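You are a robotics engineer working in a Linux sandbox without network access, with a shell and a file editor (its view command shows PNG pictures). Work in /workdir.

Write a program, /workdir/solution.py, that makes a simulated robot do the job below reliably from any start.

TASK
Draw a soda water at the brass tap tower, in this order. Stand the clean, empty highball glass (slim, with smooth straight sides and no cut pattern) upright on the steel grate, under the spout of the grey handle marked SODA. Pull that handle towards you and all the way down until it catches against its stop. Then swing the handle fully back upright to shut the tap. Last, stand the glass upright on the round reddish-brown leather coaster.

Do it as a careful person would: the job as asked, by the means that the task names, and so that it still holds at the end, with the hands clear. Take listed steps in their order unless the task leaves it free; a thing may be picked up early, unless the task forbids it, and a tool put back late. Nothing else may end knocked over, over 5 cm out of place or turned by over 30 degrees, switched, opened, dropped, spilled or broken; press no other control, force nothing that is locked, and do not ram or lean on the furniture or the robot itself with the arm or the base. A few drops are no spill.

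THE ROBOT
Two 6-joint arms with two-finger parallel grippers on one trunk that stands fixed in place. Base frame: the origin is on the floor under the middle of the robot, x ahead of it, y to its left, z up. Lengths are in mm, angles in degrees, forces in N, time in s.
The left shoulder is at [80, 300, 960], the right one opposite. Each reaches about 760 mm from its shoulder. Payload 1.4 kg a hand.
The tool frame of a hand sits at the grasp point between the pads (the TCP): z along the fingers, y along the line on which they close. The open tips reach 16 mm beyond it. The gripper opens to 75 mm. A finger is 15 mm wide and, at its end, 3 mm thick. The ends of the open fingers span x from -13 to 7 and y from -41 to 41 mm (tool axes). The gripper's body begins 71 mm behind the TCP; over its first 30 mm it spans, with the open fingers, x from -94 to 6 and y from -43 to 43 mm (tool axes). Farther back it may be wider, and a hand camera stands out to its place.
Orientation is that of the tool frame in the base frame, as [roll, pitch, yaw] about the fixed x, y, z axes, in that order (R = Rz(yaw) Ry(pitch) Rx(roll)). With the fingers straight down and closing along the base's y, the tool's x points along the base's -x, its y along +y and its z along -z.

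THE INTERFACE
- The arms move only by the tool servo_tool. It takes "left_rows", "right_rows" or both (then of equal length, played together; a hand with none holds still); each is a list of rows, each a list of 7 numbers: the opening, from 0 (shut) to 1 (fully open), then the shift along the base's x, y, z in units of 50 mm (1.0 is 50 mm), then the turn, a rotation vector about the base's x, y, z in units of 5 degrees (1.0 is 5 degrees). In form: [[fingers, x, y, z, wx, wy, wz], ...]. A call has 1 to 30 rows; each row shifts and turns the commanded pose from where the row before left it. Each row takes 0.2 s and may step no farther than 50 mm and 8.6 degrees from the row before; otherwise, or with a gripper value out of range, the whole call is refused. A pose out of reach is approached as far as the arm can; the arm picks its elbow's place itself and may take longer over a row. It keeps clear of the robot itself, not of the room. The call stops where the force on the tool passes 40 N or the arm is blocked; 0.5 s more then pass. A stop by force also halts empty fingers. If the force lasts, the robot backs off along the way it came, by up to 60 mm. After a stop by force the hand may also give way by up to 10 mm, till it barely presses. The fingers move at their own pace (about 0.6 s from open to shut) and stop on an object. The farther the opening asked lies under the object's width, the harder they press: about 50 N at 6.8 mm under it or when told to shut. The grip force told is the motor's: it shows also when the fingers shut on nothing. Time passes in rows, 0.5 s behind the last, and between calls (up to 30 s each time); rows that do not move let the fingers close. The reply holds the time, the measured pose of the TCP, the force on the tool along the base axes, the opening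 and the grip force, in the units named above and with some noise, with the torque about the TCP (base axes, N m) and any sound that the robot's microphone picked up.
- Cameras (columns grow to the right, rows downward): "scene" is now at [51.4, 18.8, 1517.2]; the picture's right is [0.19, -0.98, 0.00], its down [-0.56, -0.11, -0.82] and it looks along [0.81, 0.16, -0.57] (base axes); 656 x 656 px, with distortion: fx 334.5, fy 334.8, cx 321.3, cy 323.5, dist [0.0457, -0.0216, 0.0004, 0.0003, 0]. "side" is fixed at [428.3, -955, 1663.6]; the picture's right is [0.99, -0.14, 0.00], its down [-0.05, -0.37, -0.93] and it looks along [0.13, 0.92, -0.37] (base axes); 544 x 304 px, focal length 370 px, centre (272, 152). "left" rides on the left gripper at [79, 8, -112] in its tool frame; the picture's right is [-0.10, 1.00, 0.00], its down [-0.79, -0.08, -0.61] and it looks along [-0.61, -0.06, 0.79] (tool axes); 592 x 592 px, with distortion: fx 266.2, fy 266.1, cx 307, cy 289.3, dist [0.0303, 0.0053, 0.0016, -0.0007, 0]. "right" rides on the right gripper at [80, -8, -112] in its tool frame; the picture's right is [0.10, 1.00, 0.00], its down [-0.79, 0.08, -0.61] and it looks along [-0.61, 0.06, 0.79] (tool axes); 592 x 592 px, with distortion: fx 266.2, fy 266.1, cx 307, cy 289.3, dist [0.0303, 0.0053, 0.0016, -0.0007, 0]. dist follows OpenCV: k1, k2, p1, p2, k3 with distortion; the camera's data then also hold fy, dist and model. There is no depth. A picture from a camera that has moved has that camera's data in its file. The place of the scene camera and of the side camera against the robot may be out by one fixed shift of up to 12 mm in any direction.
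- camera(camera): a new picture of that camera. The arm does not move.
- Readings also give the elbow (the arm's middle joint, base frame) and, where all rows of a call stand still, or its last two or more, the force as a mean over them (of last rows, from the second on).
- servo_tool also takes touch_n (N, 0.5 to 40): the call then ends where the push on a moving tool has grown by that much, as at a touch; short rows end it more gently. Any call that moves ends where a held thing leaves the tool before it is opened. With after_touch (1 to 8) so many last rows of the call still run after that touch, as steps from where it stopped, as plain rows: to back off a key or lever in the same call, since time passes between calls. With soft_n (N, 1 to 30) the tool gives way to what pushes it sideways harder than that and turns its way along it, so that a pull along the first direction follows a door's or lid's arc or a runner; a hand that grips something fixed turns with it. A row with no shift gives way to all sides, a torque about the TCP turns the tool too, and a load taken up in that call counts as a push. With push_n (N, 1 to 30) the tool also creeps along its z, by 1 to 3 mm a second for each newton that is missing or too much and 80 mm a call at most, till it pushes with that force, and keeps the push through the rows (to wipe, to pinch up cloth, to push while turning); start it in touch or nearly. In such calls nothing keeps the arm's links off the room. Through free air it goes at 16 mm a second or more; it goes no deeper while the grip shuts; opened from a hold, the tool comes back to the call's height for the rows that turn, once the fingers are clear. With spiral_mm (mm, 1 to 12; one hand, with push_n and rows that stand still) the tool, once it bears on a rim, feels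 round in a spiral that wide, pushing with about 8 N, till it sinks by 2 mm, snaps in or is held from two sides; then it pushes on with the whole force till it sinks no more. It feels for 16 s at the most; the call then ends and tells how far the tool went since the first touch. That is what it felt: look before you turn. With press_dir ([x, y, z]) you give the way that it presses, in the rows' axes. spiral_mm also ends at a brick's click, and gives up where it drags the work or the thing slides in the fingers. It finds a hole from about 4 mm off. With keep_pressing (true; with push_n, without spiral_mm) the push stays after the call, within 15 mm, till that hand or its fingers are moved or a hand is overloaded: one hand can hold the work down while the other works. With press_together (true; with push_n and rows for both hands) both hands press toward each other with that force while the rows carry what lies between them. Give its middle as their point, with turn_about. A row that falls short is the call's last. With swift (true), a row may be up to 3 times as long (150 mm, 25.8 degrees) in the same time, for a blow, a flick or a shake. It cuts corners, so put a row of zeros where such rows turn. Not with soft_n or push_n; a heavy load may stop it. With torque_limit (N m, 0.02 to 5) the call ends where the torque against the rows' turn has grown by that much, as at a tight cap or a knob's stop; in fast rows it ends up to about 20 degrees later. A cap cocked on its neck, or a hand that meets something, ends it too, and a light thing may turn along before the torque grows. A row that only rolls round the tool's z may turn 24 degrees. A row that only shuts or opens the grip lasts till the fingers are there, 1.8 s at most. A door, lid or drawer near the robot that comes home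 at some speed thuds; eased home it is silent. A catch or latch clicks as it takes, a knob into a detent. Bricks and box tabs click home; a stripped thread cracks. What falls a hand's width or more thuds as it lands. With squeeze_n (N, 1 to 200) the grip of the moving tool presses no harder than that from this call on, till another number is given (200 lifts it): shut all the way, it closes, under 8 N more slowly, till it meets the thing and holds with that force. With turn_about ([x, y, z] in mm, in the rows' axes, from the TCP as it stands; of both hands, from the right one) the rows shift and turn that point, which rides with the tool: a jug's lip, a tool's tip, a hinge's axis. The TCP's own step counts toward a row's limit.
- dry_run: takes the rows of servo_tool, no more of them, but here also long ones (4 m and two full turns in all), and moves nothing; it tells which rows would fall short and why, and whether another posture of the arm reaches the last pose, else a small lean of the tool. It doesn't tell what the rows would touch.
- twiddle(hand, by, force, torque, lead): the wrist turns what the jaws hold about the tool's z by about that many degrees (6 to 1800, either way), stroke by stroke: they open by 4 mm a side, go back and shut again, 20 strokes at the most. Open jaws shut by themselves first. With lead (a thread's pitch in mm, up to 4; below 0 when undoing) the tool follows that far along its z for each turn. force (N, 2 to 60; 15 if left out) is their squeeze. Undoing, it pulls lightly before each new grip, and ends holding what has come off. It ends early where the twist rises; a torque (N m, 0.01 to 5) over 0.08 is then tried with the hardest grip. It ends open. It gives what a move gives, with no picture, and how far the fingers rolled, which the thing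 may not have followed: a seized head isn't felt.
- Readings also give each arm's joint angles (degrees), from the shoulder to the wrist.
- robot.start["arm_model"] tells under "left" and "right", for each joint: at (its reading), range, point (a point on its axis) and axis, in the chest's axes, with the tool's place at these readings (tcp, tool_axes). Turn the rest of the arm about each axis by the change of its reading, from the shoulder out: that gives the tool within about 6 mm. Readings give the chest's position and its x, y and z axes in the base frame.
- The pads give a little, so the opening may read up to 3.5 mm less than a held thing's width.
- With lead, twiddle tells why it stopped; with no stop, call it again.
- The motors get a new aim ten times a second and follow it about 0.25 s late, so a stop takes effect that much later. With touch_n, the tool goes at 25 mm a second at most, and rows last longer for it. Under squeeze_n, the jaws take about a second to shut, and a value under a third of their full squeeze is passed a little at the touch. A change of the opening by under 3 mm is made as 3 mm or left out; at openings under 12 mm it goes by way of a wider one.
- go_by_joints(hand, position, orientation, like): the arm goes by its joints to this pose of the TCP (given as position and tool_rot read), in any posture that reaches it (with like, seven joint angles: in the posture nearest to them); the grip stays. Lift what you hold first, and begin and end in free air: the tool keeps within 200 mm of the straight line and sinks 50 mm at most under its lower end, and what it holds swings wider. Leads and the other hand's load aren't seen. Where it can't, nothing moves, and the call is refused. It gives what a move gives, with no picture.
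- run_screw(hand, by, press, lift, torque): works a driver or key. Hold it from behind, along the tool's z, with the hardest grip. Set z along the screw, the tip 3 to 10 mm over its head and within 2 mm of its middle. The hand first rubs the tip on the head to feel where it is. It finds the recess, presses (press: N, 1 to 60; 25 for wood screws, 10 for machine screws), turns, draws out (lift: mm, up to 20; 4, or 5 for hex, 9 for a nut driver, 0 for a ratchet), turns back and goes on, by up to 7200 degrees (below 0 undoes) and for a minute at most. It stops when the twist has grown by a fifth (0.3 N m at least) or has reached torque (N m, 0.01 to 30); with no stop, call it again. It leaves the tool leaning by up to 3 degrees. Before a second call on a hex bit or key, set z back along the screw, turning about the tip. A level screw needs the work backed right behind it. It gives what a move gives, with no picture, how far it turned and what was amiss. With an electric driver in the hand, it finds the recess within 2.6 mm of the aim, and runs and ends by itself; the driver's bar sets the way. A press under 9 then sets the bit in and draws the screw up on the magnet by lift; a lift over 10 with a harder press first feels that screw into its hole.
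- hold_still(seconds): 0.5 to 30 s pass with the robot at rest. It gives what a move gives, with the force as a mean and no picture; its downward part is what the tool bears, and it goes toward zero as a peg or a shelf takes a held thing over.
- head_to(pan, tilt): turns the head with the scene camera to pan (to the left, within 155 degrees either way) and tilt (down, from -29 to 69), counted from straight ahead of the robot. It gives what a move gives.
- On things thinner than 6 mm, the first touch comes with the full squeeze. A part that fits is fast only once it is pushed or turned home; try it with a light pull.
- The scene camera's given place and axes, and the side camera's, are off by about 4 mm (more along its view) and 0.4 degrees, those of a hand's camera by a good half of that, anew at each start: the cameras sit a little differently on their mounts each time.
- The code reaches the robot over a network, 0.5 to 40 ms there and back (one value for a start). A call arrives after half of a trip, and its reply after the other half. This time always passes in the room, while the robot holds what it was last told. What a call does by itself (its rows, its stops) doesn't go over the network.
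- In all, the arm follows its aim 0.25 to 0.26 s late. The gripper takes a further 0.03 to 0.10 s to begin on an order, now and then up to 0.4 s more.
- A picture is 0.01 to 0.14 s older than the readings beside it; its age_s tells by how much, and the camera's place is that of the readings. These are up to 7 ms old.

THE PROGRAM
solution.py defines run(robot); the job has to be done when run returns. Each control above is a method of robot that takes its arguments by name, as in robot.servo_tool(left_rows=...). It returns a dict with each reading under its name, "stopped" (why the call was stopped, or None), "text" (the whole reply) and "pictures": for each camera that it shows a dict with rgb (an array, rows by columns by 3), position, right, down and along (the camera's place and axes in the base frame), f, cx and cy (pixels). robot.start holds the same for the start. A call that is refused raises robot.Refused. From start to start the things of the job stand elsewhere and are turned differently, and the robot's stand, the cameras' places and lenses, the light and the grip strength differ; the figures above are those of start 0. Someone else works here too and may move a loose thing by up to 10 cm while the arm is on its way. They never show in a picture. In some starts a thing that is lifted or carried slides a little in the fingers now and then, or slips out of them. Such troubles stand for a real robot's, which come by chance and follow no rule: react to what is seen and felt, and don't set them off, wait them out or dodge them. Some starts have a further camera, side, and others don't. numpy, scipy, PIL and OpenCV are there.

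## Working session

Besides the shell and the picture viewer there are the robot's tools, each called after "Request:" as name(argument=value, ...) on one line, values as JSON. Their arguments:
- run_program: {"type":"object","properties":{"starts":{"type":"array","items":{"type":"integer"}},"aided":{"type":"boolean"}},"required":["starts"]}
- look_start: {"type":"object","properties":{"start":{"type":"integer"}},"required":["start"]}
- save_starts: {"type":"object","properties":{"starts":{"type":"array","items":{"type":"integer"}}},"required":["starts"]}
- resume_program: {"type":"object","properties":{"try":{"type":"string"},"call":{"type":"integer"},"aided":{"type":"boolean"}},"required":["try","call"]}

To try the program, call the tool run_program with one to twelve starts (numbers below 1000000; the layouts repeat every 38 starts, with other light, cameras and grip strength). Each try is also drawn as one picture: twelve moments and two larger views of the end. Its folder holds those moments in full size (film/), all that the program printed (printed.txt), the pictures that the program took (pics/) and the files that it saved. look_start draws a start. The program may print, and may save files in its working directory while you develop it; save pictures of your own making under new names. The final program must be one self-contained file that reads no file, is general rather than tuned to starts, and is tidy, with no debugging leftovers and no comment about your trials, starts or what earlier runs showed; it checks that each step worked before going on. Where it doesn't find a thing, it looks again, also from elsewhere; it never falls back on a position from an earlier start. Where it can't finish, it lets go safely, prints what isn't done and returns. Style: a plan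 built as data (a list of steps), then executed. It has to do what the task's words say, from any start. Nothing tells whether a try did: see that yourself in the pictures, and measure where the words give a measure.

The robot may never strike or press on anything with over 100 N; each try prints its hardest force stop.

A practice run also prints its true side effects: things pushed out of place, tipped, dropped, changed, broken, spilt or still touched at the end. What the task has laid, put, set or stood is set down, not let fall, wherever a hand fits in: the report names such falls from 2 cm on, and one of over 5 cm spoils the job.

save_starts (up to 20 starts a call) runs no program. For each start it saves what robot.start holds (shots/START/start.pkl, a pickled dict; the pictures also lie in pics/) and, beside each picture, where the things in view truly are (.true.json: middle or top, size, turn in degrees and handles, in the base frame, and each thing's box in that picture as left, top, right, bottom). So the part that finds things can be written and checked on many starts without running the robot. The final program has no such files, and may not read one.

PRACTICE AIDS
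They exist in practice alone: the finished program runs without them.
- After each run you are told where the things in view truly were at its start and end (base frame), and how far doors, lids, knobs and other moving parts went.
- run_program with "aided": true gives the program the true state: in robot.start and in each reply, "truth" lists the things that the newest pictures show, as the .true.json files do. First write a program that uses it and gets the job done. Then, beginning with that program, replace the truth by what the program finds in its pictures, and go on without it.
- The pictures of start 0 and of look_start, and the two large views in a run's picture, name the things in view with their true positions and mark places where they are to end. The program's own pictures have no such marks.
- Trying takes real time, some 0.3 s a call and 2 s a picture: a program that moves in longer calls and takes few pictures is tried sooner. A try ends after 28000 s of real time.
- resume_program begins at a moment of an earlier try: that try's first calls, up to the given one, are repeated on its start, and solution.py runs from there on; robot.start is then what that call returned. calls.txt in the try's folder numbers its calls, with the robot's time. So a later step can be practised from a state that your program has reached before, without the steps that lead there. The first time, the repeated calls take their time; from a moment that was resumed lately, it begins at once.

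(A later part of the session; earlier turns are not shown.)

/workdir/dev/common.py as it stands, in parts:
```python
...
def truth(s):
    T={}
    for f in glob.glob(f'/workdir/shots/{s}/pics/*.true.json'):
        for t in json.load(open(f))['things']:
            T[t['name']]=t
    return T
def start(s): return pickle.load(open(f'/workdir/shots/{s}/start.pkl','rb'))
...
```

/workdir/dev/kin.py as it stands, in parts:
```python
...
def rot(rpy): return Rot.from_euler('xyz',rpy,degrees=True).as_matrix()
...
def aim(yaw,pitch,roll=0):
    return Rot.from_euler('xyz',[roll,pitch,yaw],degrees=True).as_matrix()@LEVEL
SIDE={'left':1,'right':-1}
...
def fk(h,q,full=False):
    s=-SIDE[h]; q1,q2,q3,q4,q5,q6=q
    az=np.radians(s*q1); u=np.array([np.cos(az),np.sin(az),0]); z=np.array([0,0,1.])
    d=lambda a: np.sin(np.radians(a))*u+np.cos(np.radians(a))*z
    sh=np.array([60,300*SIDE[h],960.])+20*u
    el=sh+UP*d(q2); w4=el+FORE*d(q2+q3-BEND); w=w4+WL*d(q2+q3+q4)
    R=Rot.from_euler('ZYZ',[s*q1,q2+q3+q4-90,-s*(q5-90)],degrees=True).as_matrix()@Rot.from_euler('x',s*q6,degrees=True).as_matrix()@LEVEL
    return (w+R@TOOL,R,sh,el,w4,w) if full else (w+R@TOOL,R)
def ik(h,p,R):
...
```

```bash
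cd /workdir && cat dev/vis.py && cat dev/t_hand.py && cat dev/t_glass.py && cat dev/common.py && cat dev/show.py
```

```text
import copy, itertools
import cv2
import numpy as np
from scipy.ndimage import map_coordinates
from scipy.spatial.transform import Rotation

X, Y, Z = np.eye(3)
SIGNS = np.array(list(itertools.product((-1, 1), repeat=3)))
DIRECTIONS = 12

def unit(v):
    return v / np.linalg.norm(v, axis=-1, keepdims=True)

def turn(degrees):
    return Rotation.from_rotvec(degrees, degrees=True).as_matrix()

def circle(centre, axis, radius, count=32):
    u = unit(np.cross(axis, X if abs(axis[0]) < 0.9 else Y))
    a = np.linspace(0, 2 * np.pi, count, endpoint=False)[:, None]
    return centre + radius * (np.cos(a) * u + np.sin(a) * np.cross(axis, u))

class Rod:
    def __init__(self, a, b, radius):
        self.a, self.b, self.radius = np.array(a, float), np.array(b, float), radius
        self.axis, self.half = unit(self.b - self.a), np.linalg.norm(self.b - self.a) / 2
    def corners(self):
        return np.vstack([circle(end, self.axis, self.radius) for end in (self.a, self.b)])
    def distance(self, points):
        offset = points - (self.a + self.b) / 2
        along = offset @ self.axis
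        out = np.stack([np.linalg.norm(offset - along[..., None] * self.axis, axis=-1) - self.radius, np.abs(along) - self.half], -1)
        return np.linalg.norm(np.maximum(out, 0), axis=-1) + np.minimum(out.max(-1), 0)

class Block:
    def __init__(self, centre, half, rounding=0.0, axes=np.eye(3)):
        self.centre, self.core, self.rounding, self.axes = np.array(centre, float), np.array(half, float) - rounding, rounding, axes
    def corners(self):
        bulge = unit(np.array(list(itertools.product((0, 1), repeat=3)))[1:]) * self.rounding
        return self.centre + (SIGNS[:, None] * (self.core + bulge)).reshape(-1, 3) @ self.axes.T
    def distance(self, points):
        out = np.abs((points - self.centre) @ self.axes) - self.core
        return np.linalg.norm(np.maximum(out, 0), axis=-1) + np.minimum(out.max(-1), 0) - self.rounding

def edge_maps(rgb, across=1.0, along=2.2):
    image = np.log(rgb.astype(np.float32) + 30)
    v, u = np.mgrid[-5:6, -5:6]
    energy = []
    for angle in np.arange(DIRECTIONS) * np.pi / DIRECTIONS:
        t, n = (u * np.cos(angle) + v * np.sin(angle)) / along, (v * np.cos(angle) - u * np.sin(angle)) / across
        bell = np.exp(-(t * t + n * n) / 2)
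        total = 0
        for kernel in (n * bell, (n * n - (n * n * bell).sum() / bell.sum()) * bell):
            total += cv2.filter2D(image, -1, kernel / np.linalg.norm(kernel)) ** 2
        energy.append(np.sqrt(cv2.transform(total, np.ones((1, 3)))))
    energy = np.array(energy)
    around = cv2.GaussianBlur(energy.mean(0), (0, 0), 2.5)
    return np.maximum(energy - around, 0) / (energy + around + np.median(around))

class View:
    def __init__(self, picture):
        self.rgb = picture["rgb"]
        self.origin = np.array(picture["position"], float)
        self.axes = np.array([picture["right"], picture["down"], picture["along"]], float).T
        self.focal = np.array([picture["f"], picture.get("fy", picture["f"])])
        self.centre = np.array([picture["cx"], picture["cy"]]) - 0.5
        self.dist = picture.get("dist", np.zeros(5))
        self.edges = edge_maps(self.rgb)
    def moved(self, error, about=None):
        about = self.origin if about is None else about
        view, R = copy.copy(self), turn(error[3:6])
        view.origin, view.axes = about + R @ (self.origin - about) + error[:3], R @ self.axes
        return view
    def flat(self, points):
        local = (points - self.origin) @ self.axes
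        return local[..., :2] / np.maximum(local[..., 2:], 1.0)
    def project(self, points):
        x, y = np.moveaxis(np.clip(self.flat(points), -1.5, 1.5), -1, 0)
        k1, k2, p1, p2, k3 = self.dist
        r2 = x * x + y * y
        gain = 1 + r2 * (k1 + r2 * (k2 + r2 * k3))
        return np.stack([x * gain + 2 * p1 * x * y + p2 * (r2 + 2 * x * x),
                         y * gain + 2 * p2 * x * y + p1 * (r2 + 2 * y * y)], -1) * self.focal + self.centre
    def shows(self, points):
        pixels = self.project(points)
        return ((pixels > 4) & (pixels < np.array(self.rgb.shape[1::-1]) - 5) & (np.abs(self.flat(points)) < 1.4)).all(-1)
    def trace(self, points, tangents):
        pixels = self.project(points)
        step = self.project(points + tangents) - pixels
        return pixels, np.arctan2(step[..., 1], step[..., 0])
    def silhouette(self, solid):
        corners = solid.corners()
        rays = unit(corners - self.origin)
        ahead = unit(rays.mean(0))
        u = unit(np.cross(ahead, Z))
        flat = rays @ np.array([u, np.cross(ahead, u)]).T / np.maximum(rays @ ahead, 0.01)[:, None]
        return corners[cv2.convexHull(flat.astype(np.float32) * 1000, returnPoints=False).ravel()]

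def along_loop(loop, spacing):
    closed = np.vstack([loop, loop[:1]])
    steps = np.diff(closed, axis=0)
    run = np.r_[0, np.cumsum(np.linalg.norm(steps, axis=1))]
    at = np.arange(spacing / 2, run[-1], spacing)
    index = np.searchsorted(run, at) - 1
    tangents = unit(steps[index])
    return closed[index] + tangents * (at - run[index])[:, None], tangents

def lookup(maps, pixels, angles):
    layer = np.rint(angles * DIRECTIONS / np.pi).astype(int) % DIRECTIONS
    u = np.clip(np.rint(pixels[..., 0]).astype(int), 0, maps.shape[2] - 1)
    v = np.clip(np.rint(pixels[..., 1]).astype(int), 0, maps.shape[1] - 1)
    return maps[layer, v, u]

def spread(maps, reach):
    size = 2 * reach + 1
    return np.array([cv2.blur(cv2.dilate(m * m, np.ones((size, size), np.uint8)), (size, size)) for m in maps])

def slopes(trace, at, step=0.05):
    pixels, angles = trace(at)
    jacobian = np.stack([(trace(at + step * e)[0] - pixels) / step for e in np.eye(len(at))], -1)
    normals = np.c_[-np.sin(angles), np.cos(angles)]
    return pixels, angles, normals, jacobian, np.einsum("ni,nik->nk", normals, jacobian)

def search(edges, trace, prior, count=2500):
    rng = np.random.default_rng(0)
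    zero, firmness = np.zeros(len(prior)), np.linalg.inv(prior)
    pixels, angles, _, jacobian, across = slopes(trace, zero)
    doubt = np.sqrt(np.mean(np.sum(across @ prior * across, 1)))
    guesses = rng.multivariate_normal(zero, prior, count * (4 if doubt > 10 else 1))
    for reach in [r for r in (7, 4, 2, 1) if r <= max(doubt / 1.5, 1)]:
        maps = spread(edges, reach)
        jitter = np.linalg.inv(3 * firmness + across.T @ across / len(across) * len(prior) / reach ** 2)
        for _ in range(3):
            shifted = pixels + (guesses @ jacobian.reshape(-1, len(prior)).T).reshape(len(guesses), -1, 2)
            score = 2 * lookup(maps, shifted, angles).sum(1) - np.sum(guesses @ firmness * guesses, 1) / 2
            best = guesses[np.argsort(-score)[:count // 25]]
            guesses = np.vstack([best, np.repeat(best, 24, 0) + rng.multivariate_normal(zero, jitter, 24 * len(best))])
    return best[0]

def polish(edges, trace, prior, delta):
    firmness = np.linalg.inv(prior)
    offsets = np.arange(-5, 5.1, 0.5)
    for slack in (2.5, 1.8, 1.2, 1.0):
        pixels, angles, normals, _, across = slopes(trace, delta)
        line = pixels[:, None] + normals[:, None] * offsets[:, None]
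        layer = np.rint(angles * DIRECTIONS / np.pi)[:, None] % DIRECTIONS + 0 * offsets
        profile = map_coordinates(edges, [layer, line[..., 1], line[..., 0]], order=1)
        peak = (profile * np.exp(-(offsets / slack) ** 2 / 8)).argmax(1)
        mass = profile ** 3 * (np.abs(offsets - offsets[peak, None]) <= 1.5) + 1e-9
        miss = mass @ offsets / mass.sum(1)
        strength = profile[np.arange(len(peak)), peak] / (1 + (miss / slack) ** 2 / 2)
        weight = strength ** 2 / 2
        information = across.T * weight @ across
        delta = delta + np.linalg.solve(information + firmness, across.T @ (weight * miss) - firmness @ delta)
    return delta, information, strength
from common import *
from vis import *
import kin,time,sys
np.set_printoptions(precision=1,suppress=True,linewidth=200)
poly=np.array([(270,-20),(275,65),(190,155),(165,200),(100,295),(150,365),(335,522),(333,440),(305,320),(432,305),(432,262),(537,257),(533,450),(547,505),(715,355),(740,300),(675,230),(650,175),(630,140),(575,70),(570,-20)])
poly=(591-poly*592/900-[306.5,288.8])/266.2
class Cloud:
    def __init__(s,p): s.p=p
    def corners(s): return s.p
def model(T):
    O=np.array(T['soda tap']['pivot'])*[1,1,0]; g=np.array(T['highball glass']['centre'])*[1,1,0]+950*Z; c=np.array(T['coaster']['centre'])
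    m={f'h{i}':Block(O+[0,130*i,1324],[11,16,55],6) for i in range(3)}
    m['bar']=Rod(O+[90,-60,1229],O+[90,320,1229],31.5); m['col']=Rod(O+[90,130,950],O+[90,130,1229],28.3); m['fl']=Rod(O+[90,130,950],O+[90,130,958],47.5)
    m['tray']=Block(O+[-71,130,956],[86,221,6]); m['coaster']=Rod(c-2*Z,c+2*Z,45)
    m['glass']=Rod(g,g+145*Z,31); m['glass'].corners=lambda:np.vstack([circle(g+Z,Z,29.8),circle(g+145*Z,Z,32.5)])
    return m
def samples(v,m,h):
    P=[];Tn=[];K=[]
    pl=(poly*[kin.SIDE[h],1]*266).astype(np.float32)
    for k,s in m.items():
        loop=v.silhouette(s); pts,t=along_loop(loop,np.linalg.norm(loop.mean(0)-v.origin)/50); ok=v.shows(pts)
        ray=pts[:,None]+(v.origin-pts)[:,None]*np.linspace(0,1,60)[:,None]
        for j,o in m.items():
            if j!=k: ok&=o.distance(ray).min(1)>1
        ok&=np.array([cv2.pointPolygonTest(pl,tuple(q*266),True)<-5 for q in v.flat(pts)])
        P.append(pts[ok]);Tn.append(t[ok]);K+=[k]*ok.sum()
    return np.vstack(P),np.vstack(Tn),np.array(K)
out=[];ims=[]
for s in (0,2,6,14,19,25,31,34):
    T=truth(s); m=model(T)
    for tag,r,mv in pickle.load(open(f'../runs/006_start{s}/log.pkl','rb')):
        if tag not in kin.SIDE: continue
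        t0=time.time(); v=View(r['pictures'][tag]); tcp=np.array(mv[tag+'_position']); prior=np.diag(np.array([9,9,9,2.5,2.5,2.5])**2)
        P,Tn,K=samples(v,m,tag); d=search(v.edges,lambda x:v.moved(x,tcp).trace(P,Tn),prior)
        P,Tn,K=samples(v.moved(d,tcp),m,tag); d,I,st=polish(v.edges,lambda x:v.moved(x,tcp).trace(P,Tn),prior,d)
        R=kin.rot(mv[tag+'_tool_rot']); sd=np.sqrt(np.diag(np.linalg.inv(I+np.linalg.inv(prior))))
        if s in (0,2,6): print(s,tag[0],tcp.round(),'tool',d[:3]@R,d[3:]@R,'sd',sd[:3].max().round(1),len(P),st.mean().round(2),round(time.time()-t0,1))
        out.append((s,tag,tcp,R,kin.joints(mv,tag),d,I,st.mean(),mv[tag+'_wrist_force'],mv[tag+'_torque']))
        im=v.rgb[...,::-1].copy()
        for q,e in zip(v.moved(d,tcp).project(P),st): cv2.circle(im,tuple(np.rint(q).astype(int)),1,(0,255,0) if e>.2 else (255,0,255),-1)
        ims.append((st.mean(),cv2.resize(im[::-1,::-1],(480,480),interpolation=cv2.INTER_AREA)))
pickle.dump(out,open('hand.pkl','wb')); ims.sort(key=lambda x:x[0]); print([round(float(x[0]),2) for x in ims[:12]])
cv2.imwrite('m.png',grid([x[1] for x in ims[:8]],4))
from common import *
from vis import *
import boxcam,time
def glass_scores(view,feet,R=31,H=145):
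    toward=unit((view.origin-feet)*[1,1,0])[:,None]; side=np.cross(Z,toward); f=feet[:,None]
    def arc(a,z):
        a=np.radians(a)[:,None]; return f+R*(np.cos(a)*toward+np.sin(a)*side)+z*Z, np.cos(a)*side-np.sin(a)*toward
    parts=[arc(np.arange(-85,90,10),H),arc(np.arange(95,270,10),H),arc(np.arange(-75,80,10),2)]
    parts+=[(f+k*R*side+np.linspace(6,H-6,20)[:,None]*Z,Z) for k in(-1,1)]
    S=np.array([lookup(view.edges,*view.trace(p,t)).mean(1) for p,t in parts])
    return np.exp(np.log(S+.05).mean(0))-.05,S
np.set_printoptions(precision=2,suppress=True)
for s in range(38):
    T=truth(s); t0=time.time(); v=View(boxcam.fit(s,'scene')[2]); t1=time.time(); p=np.array(T['soda tap']['pivot']); g=np.array(T['highball glass']['centre'])
    feet=np.array([[p[0]+x,p[1]+y,950] for x in range(-240,220,3) for y in range(-430,60,3)])
    sc,S=glass_scores(v,feet); i=sc.argmax(); far=np.linalg.norm((feet-g)[:,:2],axis=1)>25; j=np.where(far,sc,0).argmax()
    print(s,(feet[i]-g)[:2],round(sc[i],2),S[:,i],'2nd',round(sc[j],2),(feet[j]-g)[:2],(feet[j]-p)[:2],round(t1-t0,1),round(time.time()-t1,1))
import pickle,json,glob,numpy as np
def truth(s):
    T={}
    for f in glob.glob(f'/workdir/shots/{s}/pics/*.true.json'):
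        for t in json.load(open(f))['things']:
            T[t['name']]=t
    return T
def start(s): return pickle.load(open(f'/workdir/shots/{s}/start.pkl','rb'))
import cv2
def project(cam,P):
    P=np.asarray(P,float)-np.asarray(cam['position'])
    z=P@np.asarray(cam['along']); x=P@np.asarray(cam['right'])/z; y=P@np.asarray(cam['down'])/z
    if 'dist' in cam:
        k1,k2,p1,p2,k3=cam['dist']; r2=x*x+y*y; g=1+k1*r2+k2*r2*r2+k3*r2**3
        x,y=x*g+2*p1*x*y+p2*(r2+2*x*x), y*g+p1*(r2+2*y*y)+2*p2*x*y
    return np.stack([cam['f']*x+cam['cx'],cam.get('fy',cam['f'])*y+cam['cy']],-1)
def crop(im,c,w,h,k):
    M=np.array([[k,0,-k*(c[0]-w/2)],[0,k,-k*(c[1]-h/2)]],float)
    return cv2.warpAffine(im,M,(int(w*k),int(h*k)),flags=cv2.INTER_CUBIC)
def grid(ims,n):
    ims=list(ims)
    while len(ims)%n: ims.append(np.zeros_like(ims[0]))
    return np.vstack([np.hstack(ims[i:i+n]) for i in range(0,len(ims),n)])
import sys,glob,cv2,numpy as np
from common import grid
d=glob.glob(f'/workdir/runs/{sys.argv[1]}*')[0]; n=int(sys.argv[2]); sz=int(sys.argv[3]); o=[]
for k in sys.argv[4:]:
    for f in sorted(glob.glob(f'{d}/pics/{int(k):03d}_*.png') if k.isdigit() else glob.glob(f'{d}/pics/*_{k}.png')):
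        im=cv2.imread(f)
        if 'left' in f or 'right' in f: im=im[::-1,::-1]
        im=cv2.resize(im,(sz,sz),interpolation=cv2.INTER_AREA); cv2.putText(im,f.split('/')[-1][:-4],(3,15),0,.5,(0,255,0)); o.append(im)
cv2.imwrite('/workdir/dev/m.png',grid(o,n))
```

View /workdir/start0/pics/000_scene.png

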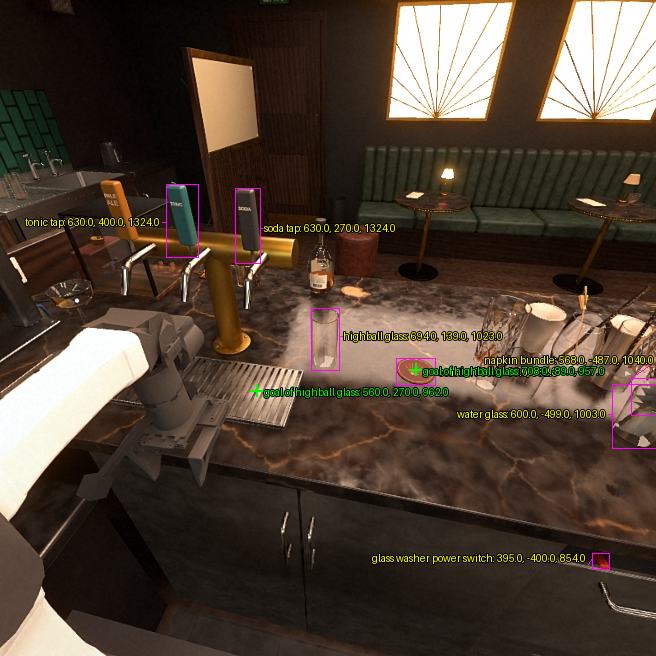

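```bash
cd /workdir && ls runs/005_start1 runs/005_start1/pics runs/005_start1/film && cat runs/005_start1/printed.txt | cut -c1-260 | head -90; cd dev; python -c "
from common import *
import pprint
pprint.pprint(truth(1),width=200)
s=start(1)
print({k:(v if k not in ('pictures','arm_model','text') else '...') for k,v in s.items()})
print({k:{a:b for a,b in v.items() if a!='rgb'} for k,v in s['pictures'].items()})
"
```

```text
runs/005_start1:
calls.txt
film
film.png
log.pkl
pics
printed.txt
solution.py

runs/005_start1/film:
00_0s.png
01_9s.png
02_15s.png
03_20s.png
04_25s.png
05_35s.png
06_43s.png
07_46s.png
08_48s.png
09_52s.png
10_55s.png
11_58s.png

runs/005_start1/pics:
000_left.json
000_left.png
000_right.json
000_right.png
000_scene.json
000_scene.png
000_side.json
000_side.png
007_right.json
007_right.png
008_scene.json
008_scene.png
010_right.json
010_right.png
011_scene.json
011_scene.png
013_right.json
013_right.png
014_side.json
014_side.png
015_scene.json
015_scene.png
017_right.json
017_right.png
018_scene.json
018_scene.png
020_right.json
020_right.png
021_side.json
021_side.png
022_scene.json
022_scene.png
028_scene.json
028_scene.png
030_scene.json
030_scene.png
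032_scene.json
032_scene.png
034_scene.json
034_scene.png
036_right.json
036_right.png
037_scene.json
037_scene.png
039_right.json
039_right.png
040_scene.json
040_scene.png
045_left.json
045_left.png
046_scene.json
046_scene.png
049_left.json
049_left.png
050_right.json
050_right.png
051_scene.json
051_scene.png
053_left.json
053_left.png
054_right.json
054_right.png
055_scene.json
055_scene.png
057_scene.json
057_scene.png
059_scene.json
059_scene.png
061_scene.json
061_scene.png
063_scene.json
063_scene.png
065_scene.json
065_scene.png
067_scene.json
067_scene.png
069_scene.json
069_scene.png
070_left.json
070_left.png
071_right.json
071_right.png
072_side.json
072_side.png
073_scene.json
073_scene.png
075_scene.json
075_scene.png
077_scene.json
077_scene.png
079_scene.json
079_scene.png
081_scene.json
081_scene.png
083_scene.json
083_scene.png
085_scene.json
085_scene.png
087_scene.json
087_scene.png
089_left.json
089_left.png
090_right.json
090_right.png
091_scene.json
091_scene.png
093_left.json
093_left.png
094_right.json
094_right.png
095_scene.json
095_scene.png
4.1 right cmd [ 420. -200. 1120.] err [ 0.8 -0.1 -2.6] [-0.4  0.5  0.1] F [4.2, -0.9, 4.3] T [-0.08, 0.08, 0.05] w 75.1 0.0 q [ 13. -20. 111.  24.  84.  -3.] None {}
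5.4 right cmd [ 452.2  -93.3 1045. ] err [1.3 0.5 7.8] [ 0.5 -0.7  0.1] F [0.8, 0.0, 3.1] T [-0.01, 0.11, 0.04] w 75.1 0.1 q [ 28.  -8. 122.  -6.  90.   0.] None {}
6.3 right cmd [ 478.8  -79.3 1045. ] err [-4.8 -2.3 -8.6] [-0.3  0.5 -0.2] F [-3.0, -2.7, -1.4] T [-0.05, 0.06, 0.05] w 75.1 0.0 q [ 28.  -1. 119.  -7.  90.   0.] None {}
7.0 right cmd [ 478.8  -79.3 1045. ] err [1.3 0.7 2.5] [ 0.2 -0.5 -0.2] F [-5.6, -3.7, -2.0] T [0.03, -0.06, -0.04] w 75.1 0.1 q [ 28.  -1. 117.  -7.  90.   0.] None {}
   glass [523.0, -56.0, 1023.0] 0 114.0 [950.0, 1095.0]
   tap 0.0
8.8 right cmd [ 530.1  -52.3 1045. ] err [-0.2  1.4  3.5] [ 0.3 -0.3  0.2] F [-4.8, -2.5, -1.7] T [0.02, -0.06, -0.05] w 75.1 0.0 q [ 28.  12. 103.  -5.  90.   0.] None {}
   glass [523.0, -56.0, 1023.0] 0 114.0 [950.0, 1095.0]
   tap 0.0
10.3 right cmd [ 529.9  -50.9 1048.5] err [ 0.8 -1.2  0. ] [-0.4 -0.2 -0.2] F [-3.2, -1.2, 0.4] T [-0.1, 0.03, -0.05] w 63.7 27.7 q [ 28.  12. 103.  -5.  90.  -0.] None {}
   glass [522.0, -54.0, 1023.0] 0 114.0 [950.0, 1095.0]
   tap 0.0
11.7 right cmd [ 530.1  -52.3 1080. ] err [ -6.7  -2.4 -24.8] [-2.2  3.9  0.2] F [0.0, -0.2, -3.2] T [0.04, -0.16, 0.04] w 63.7 27.1 q [28. 12. 98.  5. 90. -0.] None {}
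   glass [513.0, -58.0, 1029.0] 5 114.0 [954.0, 1104.0]
   tap 0.0
14.7 right cmd [ 565.9  175.5 1080. ] err [  1.1 -14.5   2. ] [ 0.6  0.4 -1. ] F [-1.9, -1.8, -2.2] T [0.05, -0.04, -0.04] w 62.1 27.6 q [42. 60. 18. 32. 90.  1.] None {}
   glass [557.0, 157.0, 1052.0] 2 120.0 [978.0, 1126.0]
   tap 0.0
15.7 right cmd [ 567.  161. 1078.] err [  1.7   1.9 -11.5] [-0.5  0.5  0. ] F [9.1, 7.5, 0.8] T [-0.06, 0.1, -0.04] w 62.1 27.2 q [42. 58. 25. 28. 90.  1.] None {}
   > []
16.4 right cmd [ 568.7  162.9 1062.5] err [0.1 0.1 3.9] [ 0.4 -0.4 -0. ] F [10.1, 8.2, 2.8] T [-0.09, 0.11, -0.02] w 62.1 27.7 q [42. 56. 29. 25. 90.  1.] None {}
   > []
17.1 right cmd [ 568.8  163.  1062.4] err [0.4 0.  4.1] [ 0.4 -0.5  0. ] F [8.8, 7.8, 3.1] T [-0.1, 0.16, -0.02] w 62.1 27.4 q [42. 55. 32. 23. 90.  1.] None {}
   > []
17.8 right cmd [ 569.2  163.  1062.5] err [0.4 0.  3.9] [ 0.4 -0.5 -0. ] F [7.7, 6.7, 2.9] T [-0.13, 0.12, -0.02] w 62.1 27.4 q [42. 54. 34. 21. 90.  1.] None {}
   > []
18.5 right cmd [ 569.6  163.  1062.4] err [0.6 0.8 3.6] [ 0.3 -0.4  0. ] F [6.2, 4.8, 1.4] T [-0.01, 0.05, -0.05] w 62.1 27.4 q [42. 53. 36. 20. 90.  1.] None {}
   > []
   glass [560.0, 160.0, 1036.0] 3 120.0 [961.0, 1110.0]
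   tap 0.0
19.2 right cmd [ 570.2  163.8 1062. ] err [0.2 0.7 3.9] [ 0.3 -0.4  0.1] F [6.1, 6.0, 2.3] T [-0.07, 0.09, -0.04] w 62.1 27.5 q [42. 53. 37. 18. 90.  1.] None {}
   > []
   glass [560.0, 160.0, 1036.0] 3 120.0 [961.0, 1111.0]
   tap 0.0
20.0 right cmd [ 570.4  164.5 1061.9] err [ 0.3 -0.3  4.6] [ 0.5 -0.6 -0. ] F [7.6, 7.4, 3.2] T [-0.17, 0.21, -0.02] w 62.1 27.1 q [42. 52. 39. 16. 90.  1.] None {}
   > []
   glass [560.0, 161.0, 1036.0] 3 120.0 [961.0, 1111.0]
   tap 0.0
20.8 right cmd [ 570.7  164.2 1062.5] err [-0.7  0.2  3.4] [ 0.3 -0.3 -0.1] F [0.8, 1.5, 1.4] T [-0.15, 0.17, -0.01] w 62.1 26.7 q [42. 51. 41. 14. 90.  1.] None {}
   > []
   glass [560.0, 160.0, 1036.0] 4 120.0 [961.0, 1112.0]
   tap 0.0
22.4 right cmd [ 570.   164.4 1065.9] err [ 0.5 -0.5 -0.1] [-0.1  0.1 -0.1] F [0.5, 1.2, -0.9] T [-0.02, 0.0, 0.05] w 75.1 0.1 q [42. 51. 41. 14. 90.  1.] None {}
   glass [563.0, 167.0, 1035.0] 0 126.0 [962.0, 1107.0]
   tap 0.0
24.7 right cmd [ 501.5  115.4 1057. ] err [ 1.2  2.4 -4.1] [0.  0.4 0.2] F [6.7, 6.8, 2.3] T [-0.02, 0.11, -0.01] w 75.1 0.0 q [43. 29. 78.  3. 90.  0.] None {}
   glass [563.0, 167.0, 1035.0] 0 126.0 [962.0, 1107.0]
   tap 0.0
26.7 right cmd [ 413.7   33.6 1097. ] err [0.9 1.4 5.8] [-0.1 -1.   0.2] F [4.9, 5.2, 2.5] T [0.03, 0.01, 0.03] w 75.1 0.0 q [ 50.   2. 101.   7. 110.   7.] None {}
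29.5 left cmd [ 380.  280. 1200.] err [-0.5  0.7 -0.6] [-0.1  0.6 -0.1] F [2.4, 1.6, 4.5] T [0.05, 0.16, -0.05] w 75.1 0.1 q [  6. -28. 100.  38.  96.   2.] None {}
31.8 left cmd [ 550.  170. 1365.] err [-1.   0.4 -2. ] [-0.1  0.1 -0. ] F [-6.4, 3.4, -5.2] T [-0.03, -0.01, -0.05] w 75.1 0.0 q [ 22.   5.  74.  -8. 111.  -7.] None {}
   glass [563.0, 167.0, 1035.0] 0 126.0 [962.0, 1107.0]
   tap 0.0
34.1 left cmd [ 630.  170. 1365.] err [-2.1  0.3  5. ] [-0.1 -0.9  0.4] F [-8.8, 1.9, -7.5] T [0.05, -0.06, 0.03] w 75.1 0.1 q [ 18.  26.  46.  -1. 108.  -6.] None {}
35.0 left cmd [ 630.  170. 1365.] err [-0.2 -0.2  1.5] [ 0.  -0.3 -0.2] F [-9.9, 2.3, -8.7] T [-0.02, -0.1, 0.07] w 75.1 0.2 q [ 18.  26.  46.  -1. 107.  -6.] None {}
   glass [563.0, 167.0, 1035.0] 0 126.0 [962.0, 1107.0]
   tap 0.0
38.5 left cmd [ 629.8  169.8 1366.5] err [ 0.5  2.7 -0.5] [-0.1  0.3  0.5] F [-6.6, 2.5, 0.0] T [-0.09, -0.07, -0.13] w 32.4 21.6 q [ 18.  26.  45.  -0. 107.  -6.] None {}
   glass [563.0, 167.0, 1035.0] 0 126.0 [962.0, 1107.0]
   tap -0.0
40.3 left cmd [ 608.9  172.5 1364.1] err [ 7.  -0.9  1. ] [-1.1 -1.5 -0.9] F [6.2, -0.4, 4.1] T [-0.12, -0.26, -0.22] w 32.1 21.6 q [ 18.  20.  55.  -6. 107.  -5.] None {}
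   > []
   glass [563.0, 167.0, 1035.0] 0 126.0 [962.0, 1107.0]
   tap 5.9
41.4 left cmd [ 595.2  171.6 1359.6] err [ 1.  -0.1  2. ] [-0.3 -0.1 -0.2] F [8.7, -0.6, 6.4] T [-0.18, -0.09, -0.4] w 32.1 22.0 q [ 19.  15.  64.  -9. 108.  -5.] None {}
   > []
   glass [563.0, 167.0, 1035.0] 0 126.0 [962.0, 1107.0]
   tap 14.4
42.6 left cmd [ 576.8  171.5 1352.5] err [-0.6 -0.4  1.5] [-0.3 -0.1  0.2] F [6.9, 0.7, 4.9] T [-0.17, -0.14, -0.33] w 32.1 21.2 q [ 20.  10.  72. -13. 109.  -5.] None {}
   > []
   glass [563.0, 167.0, 1035.0] 0 126.0 [962.0, 1107.0]
   tap 23.7
43.7 left cmd [ 558.6  171.1 1341.7] err [-2.2 -0.4  0.7] [ 0.1 -0.1 -0.2] F [7.0, 0.4, 4.5] T [-0.17, -0.21, -0.36] w 32.1 21.4 q [ 21.   4.  81. -17. 110.  -6.] None {}
   > []
   glass [563.0, 167.0, 1035.0] 0 126.0 [962.0, 1107.0]
   tap 33.5
44.6 left cmd [ 548.5  170.7 1335.2] err [-0.1  0.2  0.8] [ 0.1 -0.1  0. ] F [5.3, 0.1, 4.6] T [-0.18, -0.23, -0.37] w 32.1 21.2 q [ 22.   2.  85. -19. 110.  -6.] None {}
   > []
   glass [563.0, 167.0, 1035.0] 0 126.0 [962.0, 1107.0]
   tap 37.9
45.6 left cmd [ 541.2  170.9 1328.1] err [3.  0.1 4.8] [ 0.4 -0.8  0.2] F [11.1, -1.1, 6.8] T [-0.06, 0.04, -0.31] w 31.9 21.3 q [ 22.   1.  88. -21. 110.  -7.] None {}
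   > []
   glass [563.0, 167.0, 1035.0] 0 126.0 [962.0, 1107.0]
   tap 40.0
46.5 left cmd [ 537.7  171.  1324.4] err [ 4.6 -0.2  7.7] [-0.  -2.4 -0.3] F [20.6, -2.8, 9.7] T [0.1, 0.02, -0.2] w 32.1 21.9 q [ 22.   1.  91. -26. 110.  -8.] None {}
   > []
   glass [563.0, 167.0, 1035.0] 0 126.0 [962.0, 1107.0]
   tap 40.0
   glass [563.0, 167.0, 1035.0] 0 126.0 [962.0, 1107.0]
   tap 40.0
{'coaster': {'box': [78, 448, 141, 474], 'centre': [696.0, -107.0, 952.0], 'foot_top_z': [950.0, 954.0], 'name': 'coaster', 'size': [94.0, 94.0, 4.0], 'tilt': 0, 'yaw': 117.0},
 'glass washer power switch': {'axis': [0.0, 1.0, 0.0],
                               'centre': [395.0, -500.0, 854.0],
                               'handles': [[389.0, -500.0, 856.0]],
                               'moves': 'turns',
                               'name': 'glass washer power switch',
                               'now': 36.0,
                               'pivot': [407.0, -500.0, 850.0],
                               'shut_open': [0.0, 36.0]},
 'glass washer wash key': {'axis': [1.0, 0.0, 0.0],
                           'centre': [404.0, -830.0, 855.0],
                           'handles': [[401.0, -830.0, 855.0]],
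                           'moves': 'slides',
                           'name': 'glass washer wash key',
                           'now': -0.0,
                           'shut_open': [0.0, 3.0]},
 'highball glass': {'box': [-16, 397, 94, 584], 'centre': [523.0, -56.0, 1023.0], 'foot_top_z': [950.0, 1095.0], 'name': 'highball glass', 'size': [66.0, 63.0, 145.0], 'tilt': 0, 'yaw': 114.0},
 'napkin bundle': {'centre': [568.0, -587.0, 1040.0], 'foot_top_z': [944.0, 1136.0], 'name': 'napkin bundle', 'size': [127.0, 62.0, 181.0], 'tilt': 19, 'yaw': 70.0},
 'rinser star': {'axis': [0.0, 0.0, -1.0], 'box': [587, 354, 615, 389], 'centre': [510.0, 630.0, 975.0], 'moves': 'slides', 'name': 'rinser star', 'now': -0.0, 'shut_open': [0.0, 8.0]},
 'soda bottle': {'box': [591, -32, 629, 38], 'centre': [220.0, 620.0, 900.0], 'foot_top_z': [780.0, 1020.0], 'name': 'soda bottle', 'size': [80.0, 80.0, 240.0], 'tilt': 0, 'yaw': 90.0},
 'soda tap': {'axis': [0.0, -1.0, 0.0],
              'centre': [630.0, 170.0, 1324.0],
              'handles': [[630.0, 170.0, 1340.0]],
              'moves': 'turns',
              'name': 'soda tap',
              'now': 0.0,
              'pivot': [630.0, 170.0, 1242.0],
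              'shut_open': [0.0, 40.0]},
 'soda tap stand': {'name': 'soda tap stand', 'size': [100.0, 110.0], 'top': [560.0, 170.0, 962.0], 'yaw': -90.0},
 'tonic tap': {'axis': [0.0, -1.0, 0.0],
               'centre': [630.0, 300.0, 1324.0],
               'handles': [[630.0, 300.0, 1340.0]],
               'moves': 'turns',
               'name': 'tonic tap',
               'now': 0.0,
               'pivot': [630.0, 300.0, 1242.0],
               'shut_open': [0.0, 40.0]},
 'water glass': {'centre': [600.0, -599.0, 1003.0], 'foot_top_z': [950.0, 1055.0], 'name': 'water glass', 'size': [74.0, 70.0, 105.0], 'tilt': 0, 'yaw': 90.0},
 'whisky bottle': {'centre': [540.0, -754.0, 1077.0], 'foot_top_z': [950.0, 1205.0], 'name': 'whisky bottle', 'size': [82.0, 82.0, 255.0], 'tilt': 0, 'yaw': 78.0}}
{'stopped': None, 'text': '...', 'time_s': 0.0, 'left_position': [305.3, 297.5, 1033.2], 'left_tool_rot': [-179.7, 0.1, 179.4], 'left_wrist_force': [-0.9, -0.1, -1.2], 'left_torque': [-0.01, 0.01, 0.01], 'left_grip_width': 75.1, 'left_finger_force': 0.0, 'left_joint angles': [0.4, 4.7, 0.0, 87.5, 87.7, 89.7, -0.2], 'left_elbow': [102.1, 299.8, 1222.9], 'right_position': [236.5, -462.8, 1034.5], 'right_tool_rot': [-179.6, 0.0, 179.6], 'right_wrist_force': [0.4, 0.3, 0.3], 'right_torque': [0.03, -0.03, 0.01], 'right_grip_width': 75.1, 'right_finger_force': 0.0, 'right_joint angles': [-36.2, 1.3, 0.0, 90.8, 87.6, 90.4, -35.9], 'right_elbow': [81.2, -315.1, 1224.0], 'chest position': [-0.1, -0.1, 959.9], 'chest axes': [[1.0, 0.0, 0.0], [0.0, 1.0, 0.0], [0.0, 0.0, 1.0]], 'head pan, tilt': [2.5, 34.1], 'pictures': '...', 'arm_model': '...'}
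{'scene': {'position': array([  53.4,    4.4, 1517.8]), 'right': array([ 0.0437, -0.999 ,  0.    ]), 'down': array([-0.5602, -0.0245, -0.828 ]), 'along': array([ 0.8272,  0.0362, -0.5608]), 'f': 319.3, 'cx': 321.3, 'cy': 323.5, 'fy': 319.5, 'dist': array([ 0.0457, -0.0216,  0.0004,  0.0003,  0.    ]), 'model': 'radial', 'age_s': 0.115}, 'right': {'position': array([ 157.8, -469.7, 1146.5]), 'right': array([-0.0914,  0.9958, -0.0069]), 'down': array([0.788 , 0.0766, 0.6109]), 'along': array([ 0.6088,  0.0504, -0.7917]), 'f': 266.2, 'cx': 307.0, 'cy': 289.3, 'fy': 266.1, 'dist': array([ 0.0303,  0.0053,  0.0016, -0.0007,  0.    ]), 'model': 'radial', 'age_s': 0.127}, 'left': {'position': array([ 224.5,  307.3, 1145.8]), 'right': array([ 0.1076,  0.9942, -0.0042]), 'down': array([ 0.7854, -0.0825,  0.6134]), 'along': array([ 0.6094, -0.0694, -0.7898]), 'f': 266.2, 'cx': 307.0, 'cy': 289.3, 'fy': 266.1, 'dist': array([ 0.0303,  0.0053,  0.0016, -0.0007,  0.    ]), 'model': 'radial', 'age_s': 0.119}, 'side': {'position': array([1240.5, -657.6, 1449.7]), 'right': array([0.5526, 0.8334, 0.    ]), 'down': array([ 0.2027, -0.1344, -0.97  ]), 'along': array([-0.8084,  0.536 , -0.2433]), 'f': 300.2, 'cx': 272.0, 'cy': 152.0, 'age_s': 0.132}}
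```

```bash
cd /workdir/dev && python show.py 005 4 440 7 10 13 17 20 21 22 36 39 45 49 71
```

```text
(no output)
```

View /workdir/dev/m.png

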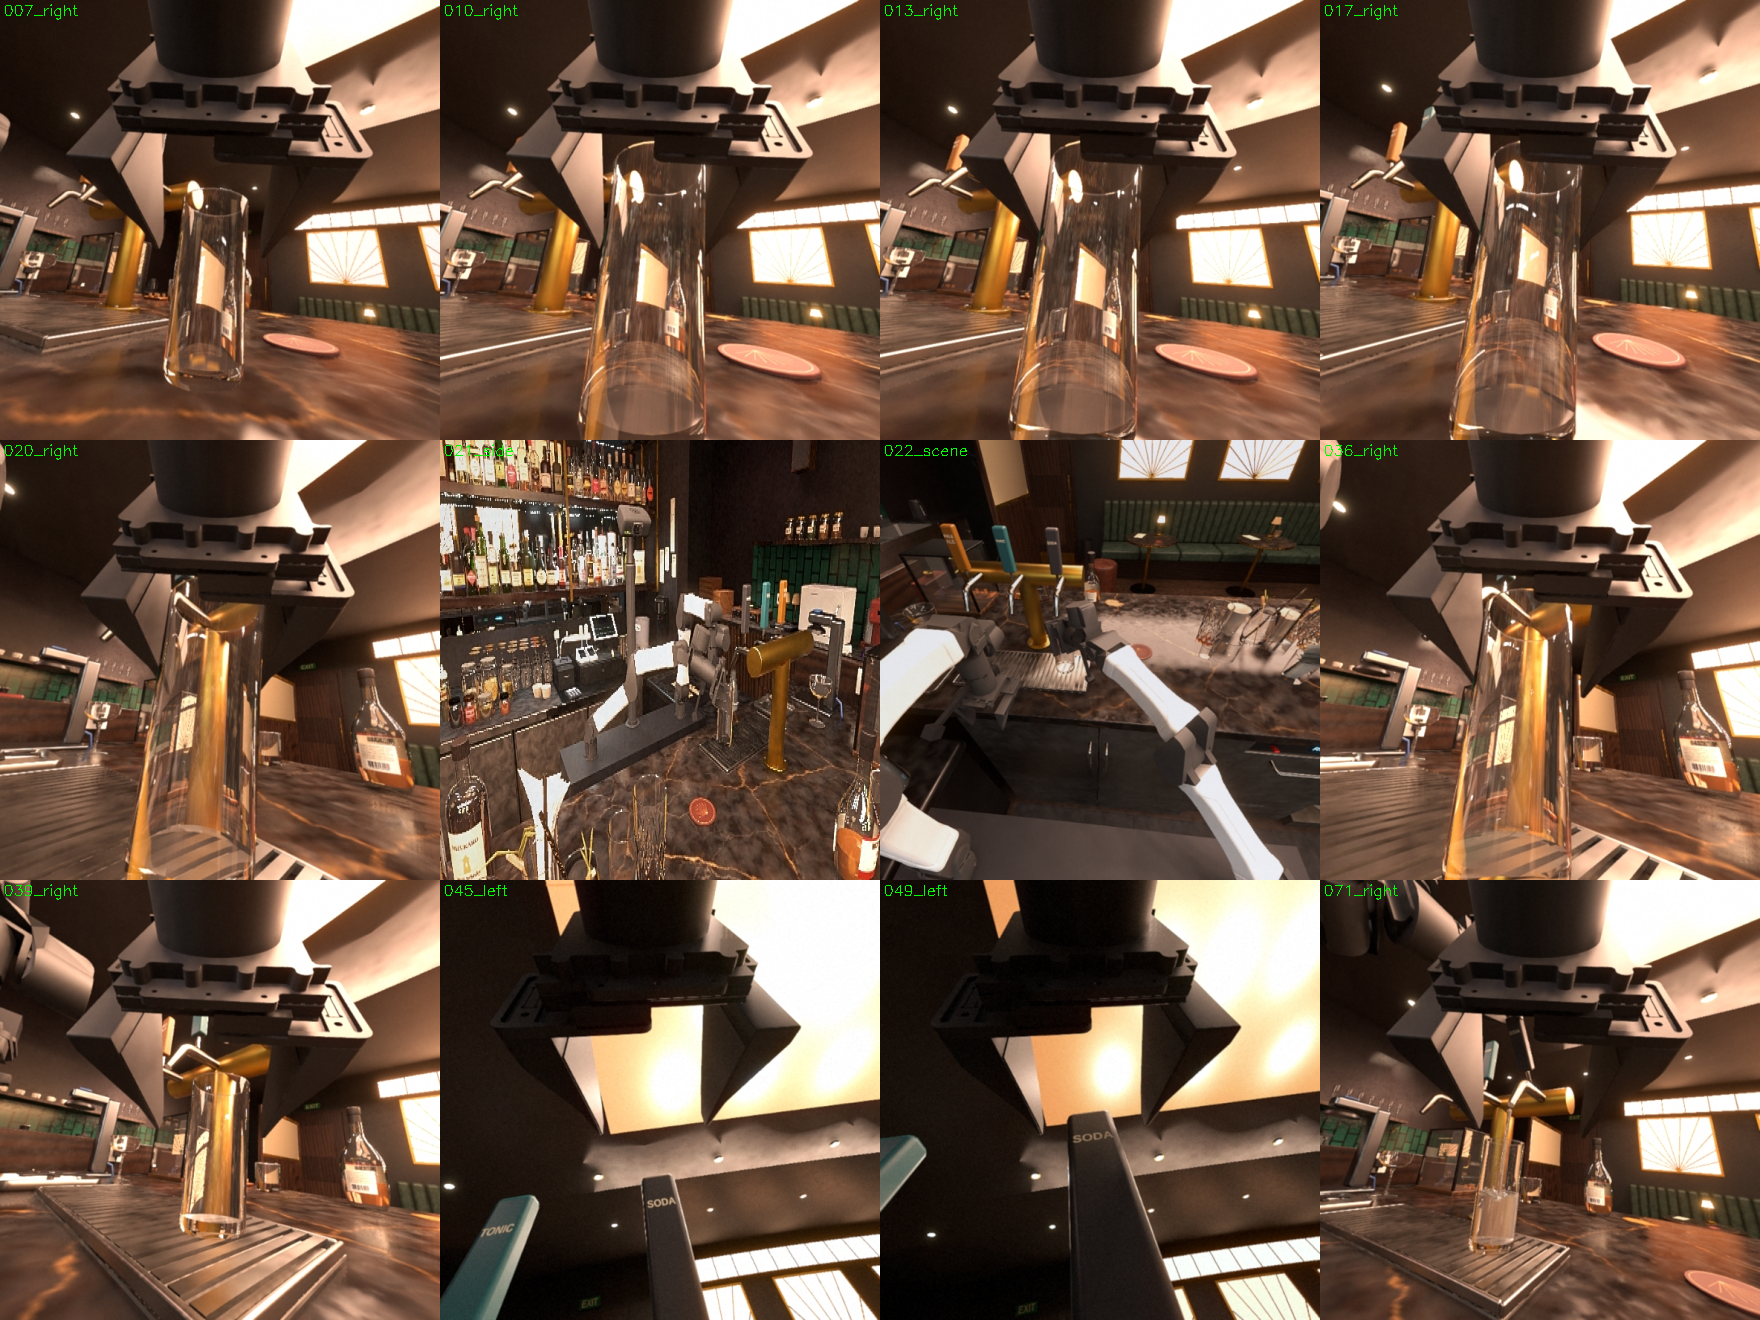

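```bash
cd /workdir && cat dev/kin.py > solution.py && cat >> solution.py <<'EOF'
def run(robot):
    rng=np.random.default_rng(1); log=[]; r=robot.start
    cmd={h:(np.array(r[h+'_position']),rot(r[h+'_tool_rot'])) for h in SIDE}
    def go(targets,n):
        kw={}
        for h,q1 in targets.items():
            q0=ik(h,*cmd[h]); rows=[]
            for t in np.linspace(0,1,n+1)[1:]:
                p,R=fk(h,q0+(q1-q0)*t); p0,R0=cmd[h]
                rows.append([float(x) for x in (1,*((p-p0)/50),*(Rot.from_matrix(R@R0.T).as_rotvec(degrees=True)/5))]); cmd[h]=(p,R)
            kw[h+'_rows']=rows
        r=robot.servo_tool(**kw); log.append(({h:ik(h,*cmd[h]) for h in SIDE},n,r))
        if r['stopped']: print(r['text'])
    go({h:ik(h,cmd[h][0]+[0,0,80],aim(0,70)) for h in SIDE},8)
    P={'left':ik('left',np.array([400,300,1130.]),aim(0,20)),'right':ik('right',np.array([430,-300,1200.]),aim(0,20))}
    go(P,16)
    P['right']=ik('right',np.array([680,-200,1270.]),aim(10,10)); go(P,12)
    for k in range(24):
        go({h:P[h]+rng.uniform(-3,3,6) for h in SIDE},int(rng.choice([1,3,8])))
        if k%6==0: go({h:ik(h,*cmd[h]) for h in SIDE},5)
    go({h:P[h]-4 for h in SIDE},3)
    for d in list(np.arange(-3.6,1.3,.4))+list(np.arange(.8,-3.7,-.4)): go({h:P[h]+d for h in SIDE},1)
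    pickle.dump(log,open('log.pkl','wb'))
EOF
```

```text
(no output)
```

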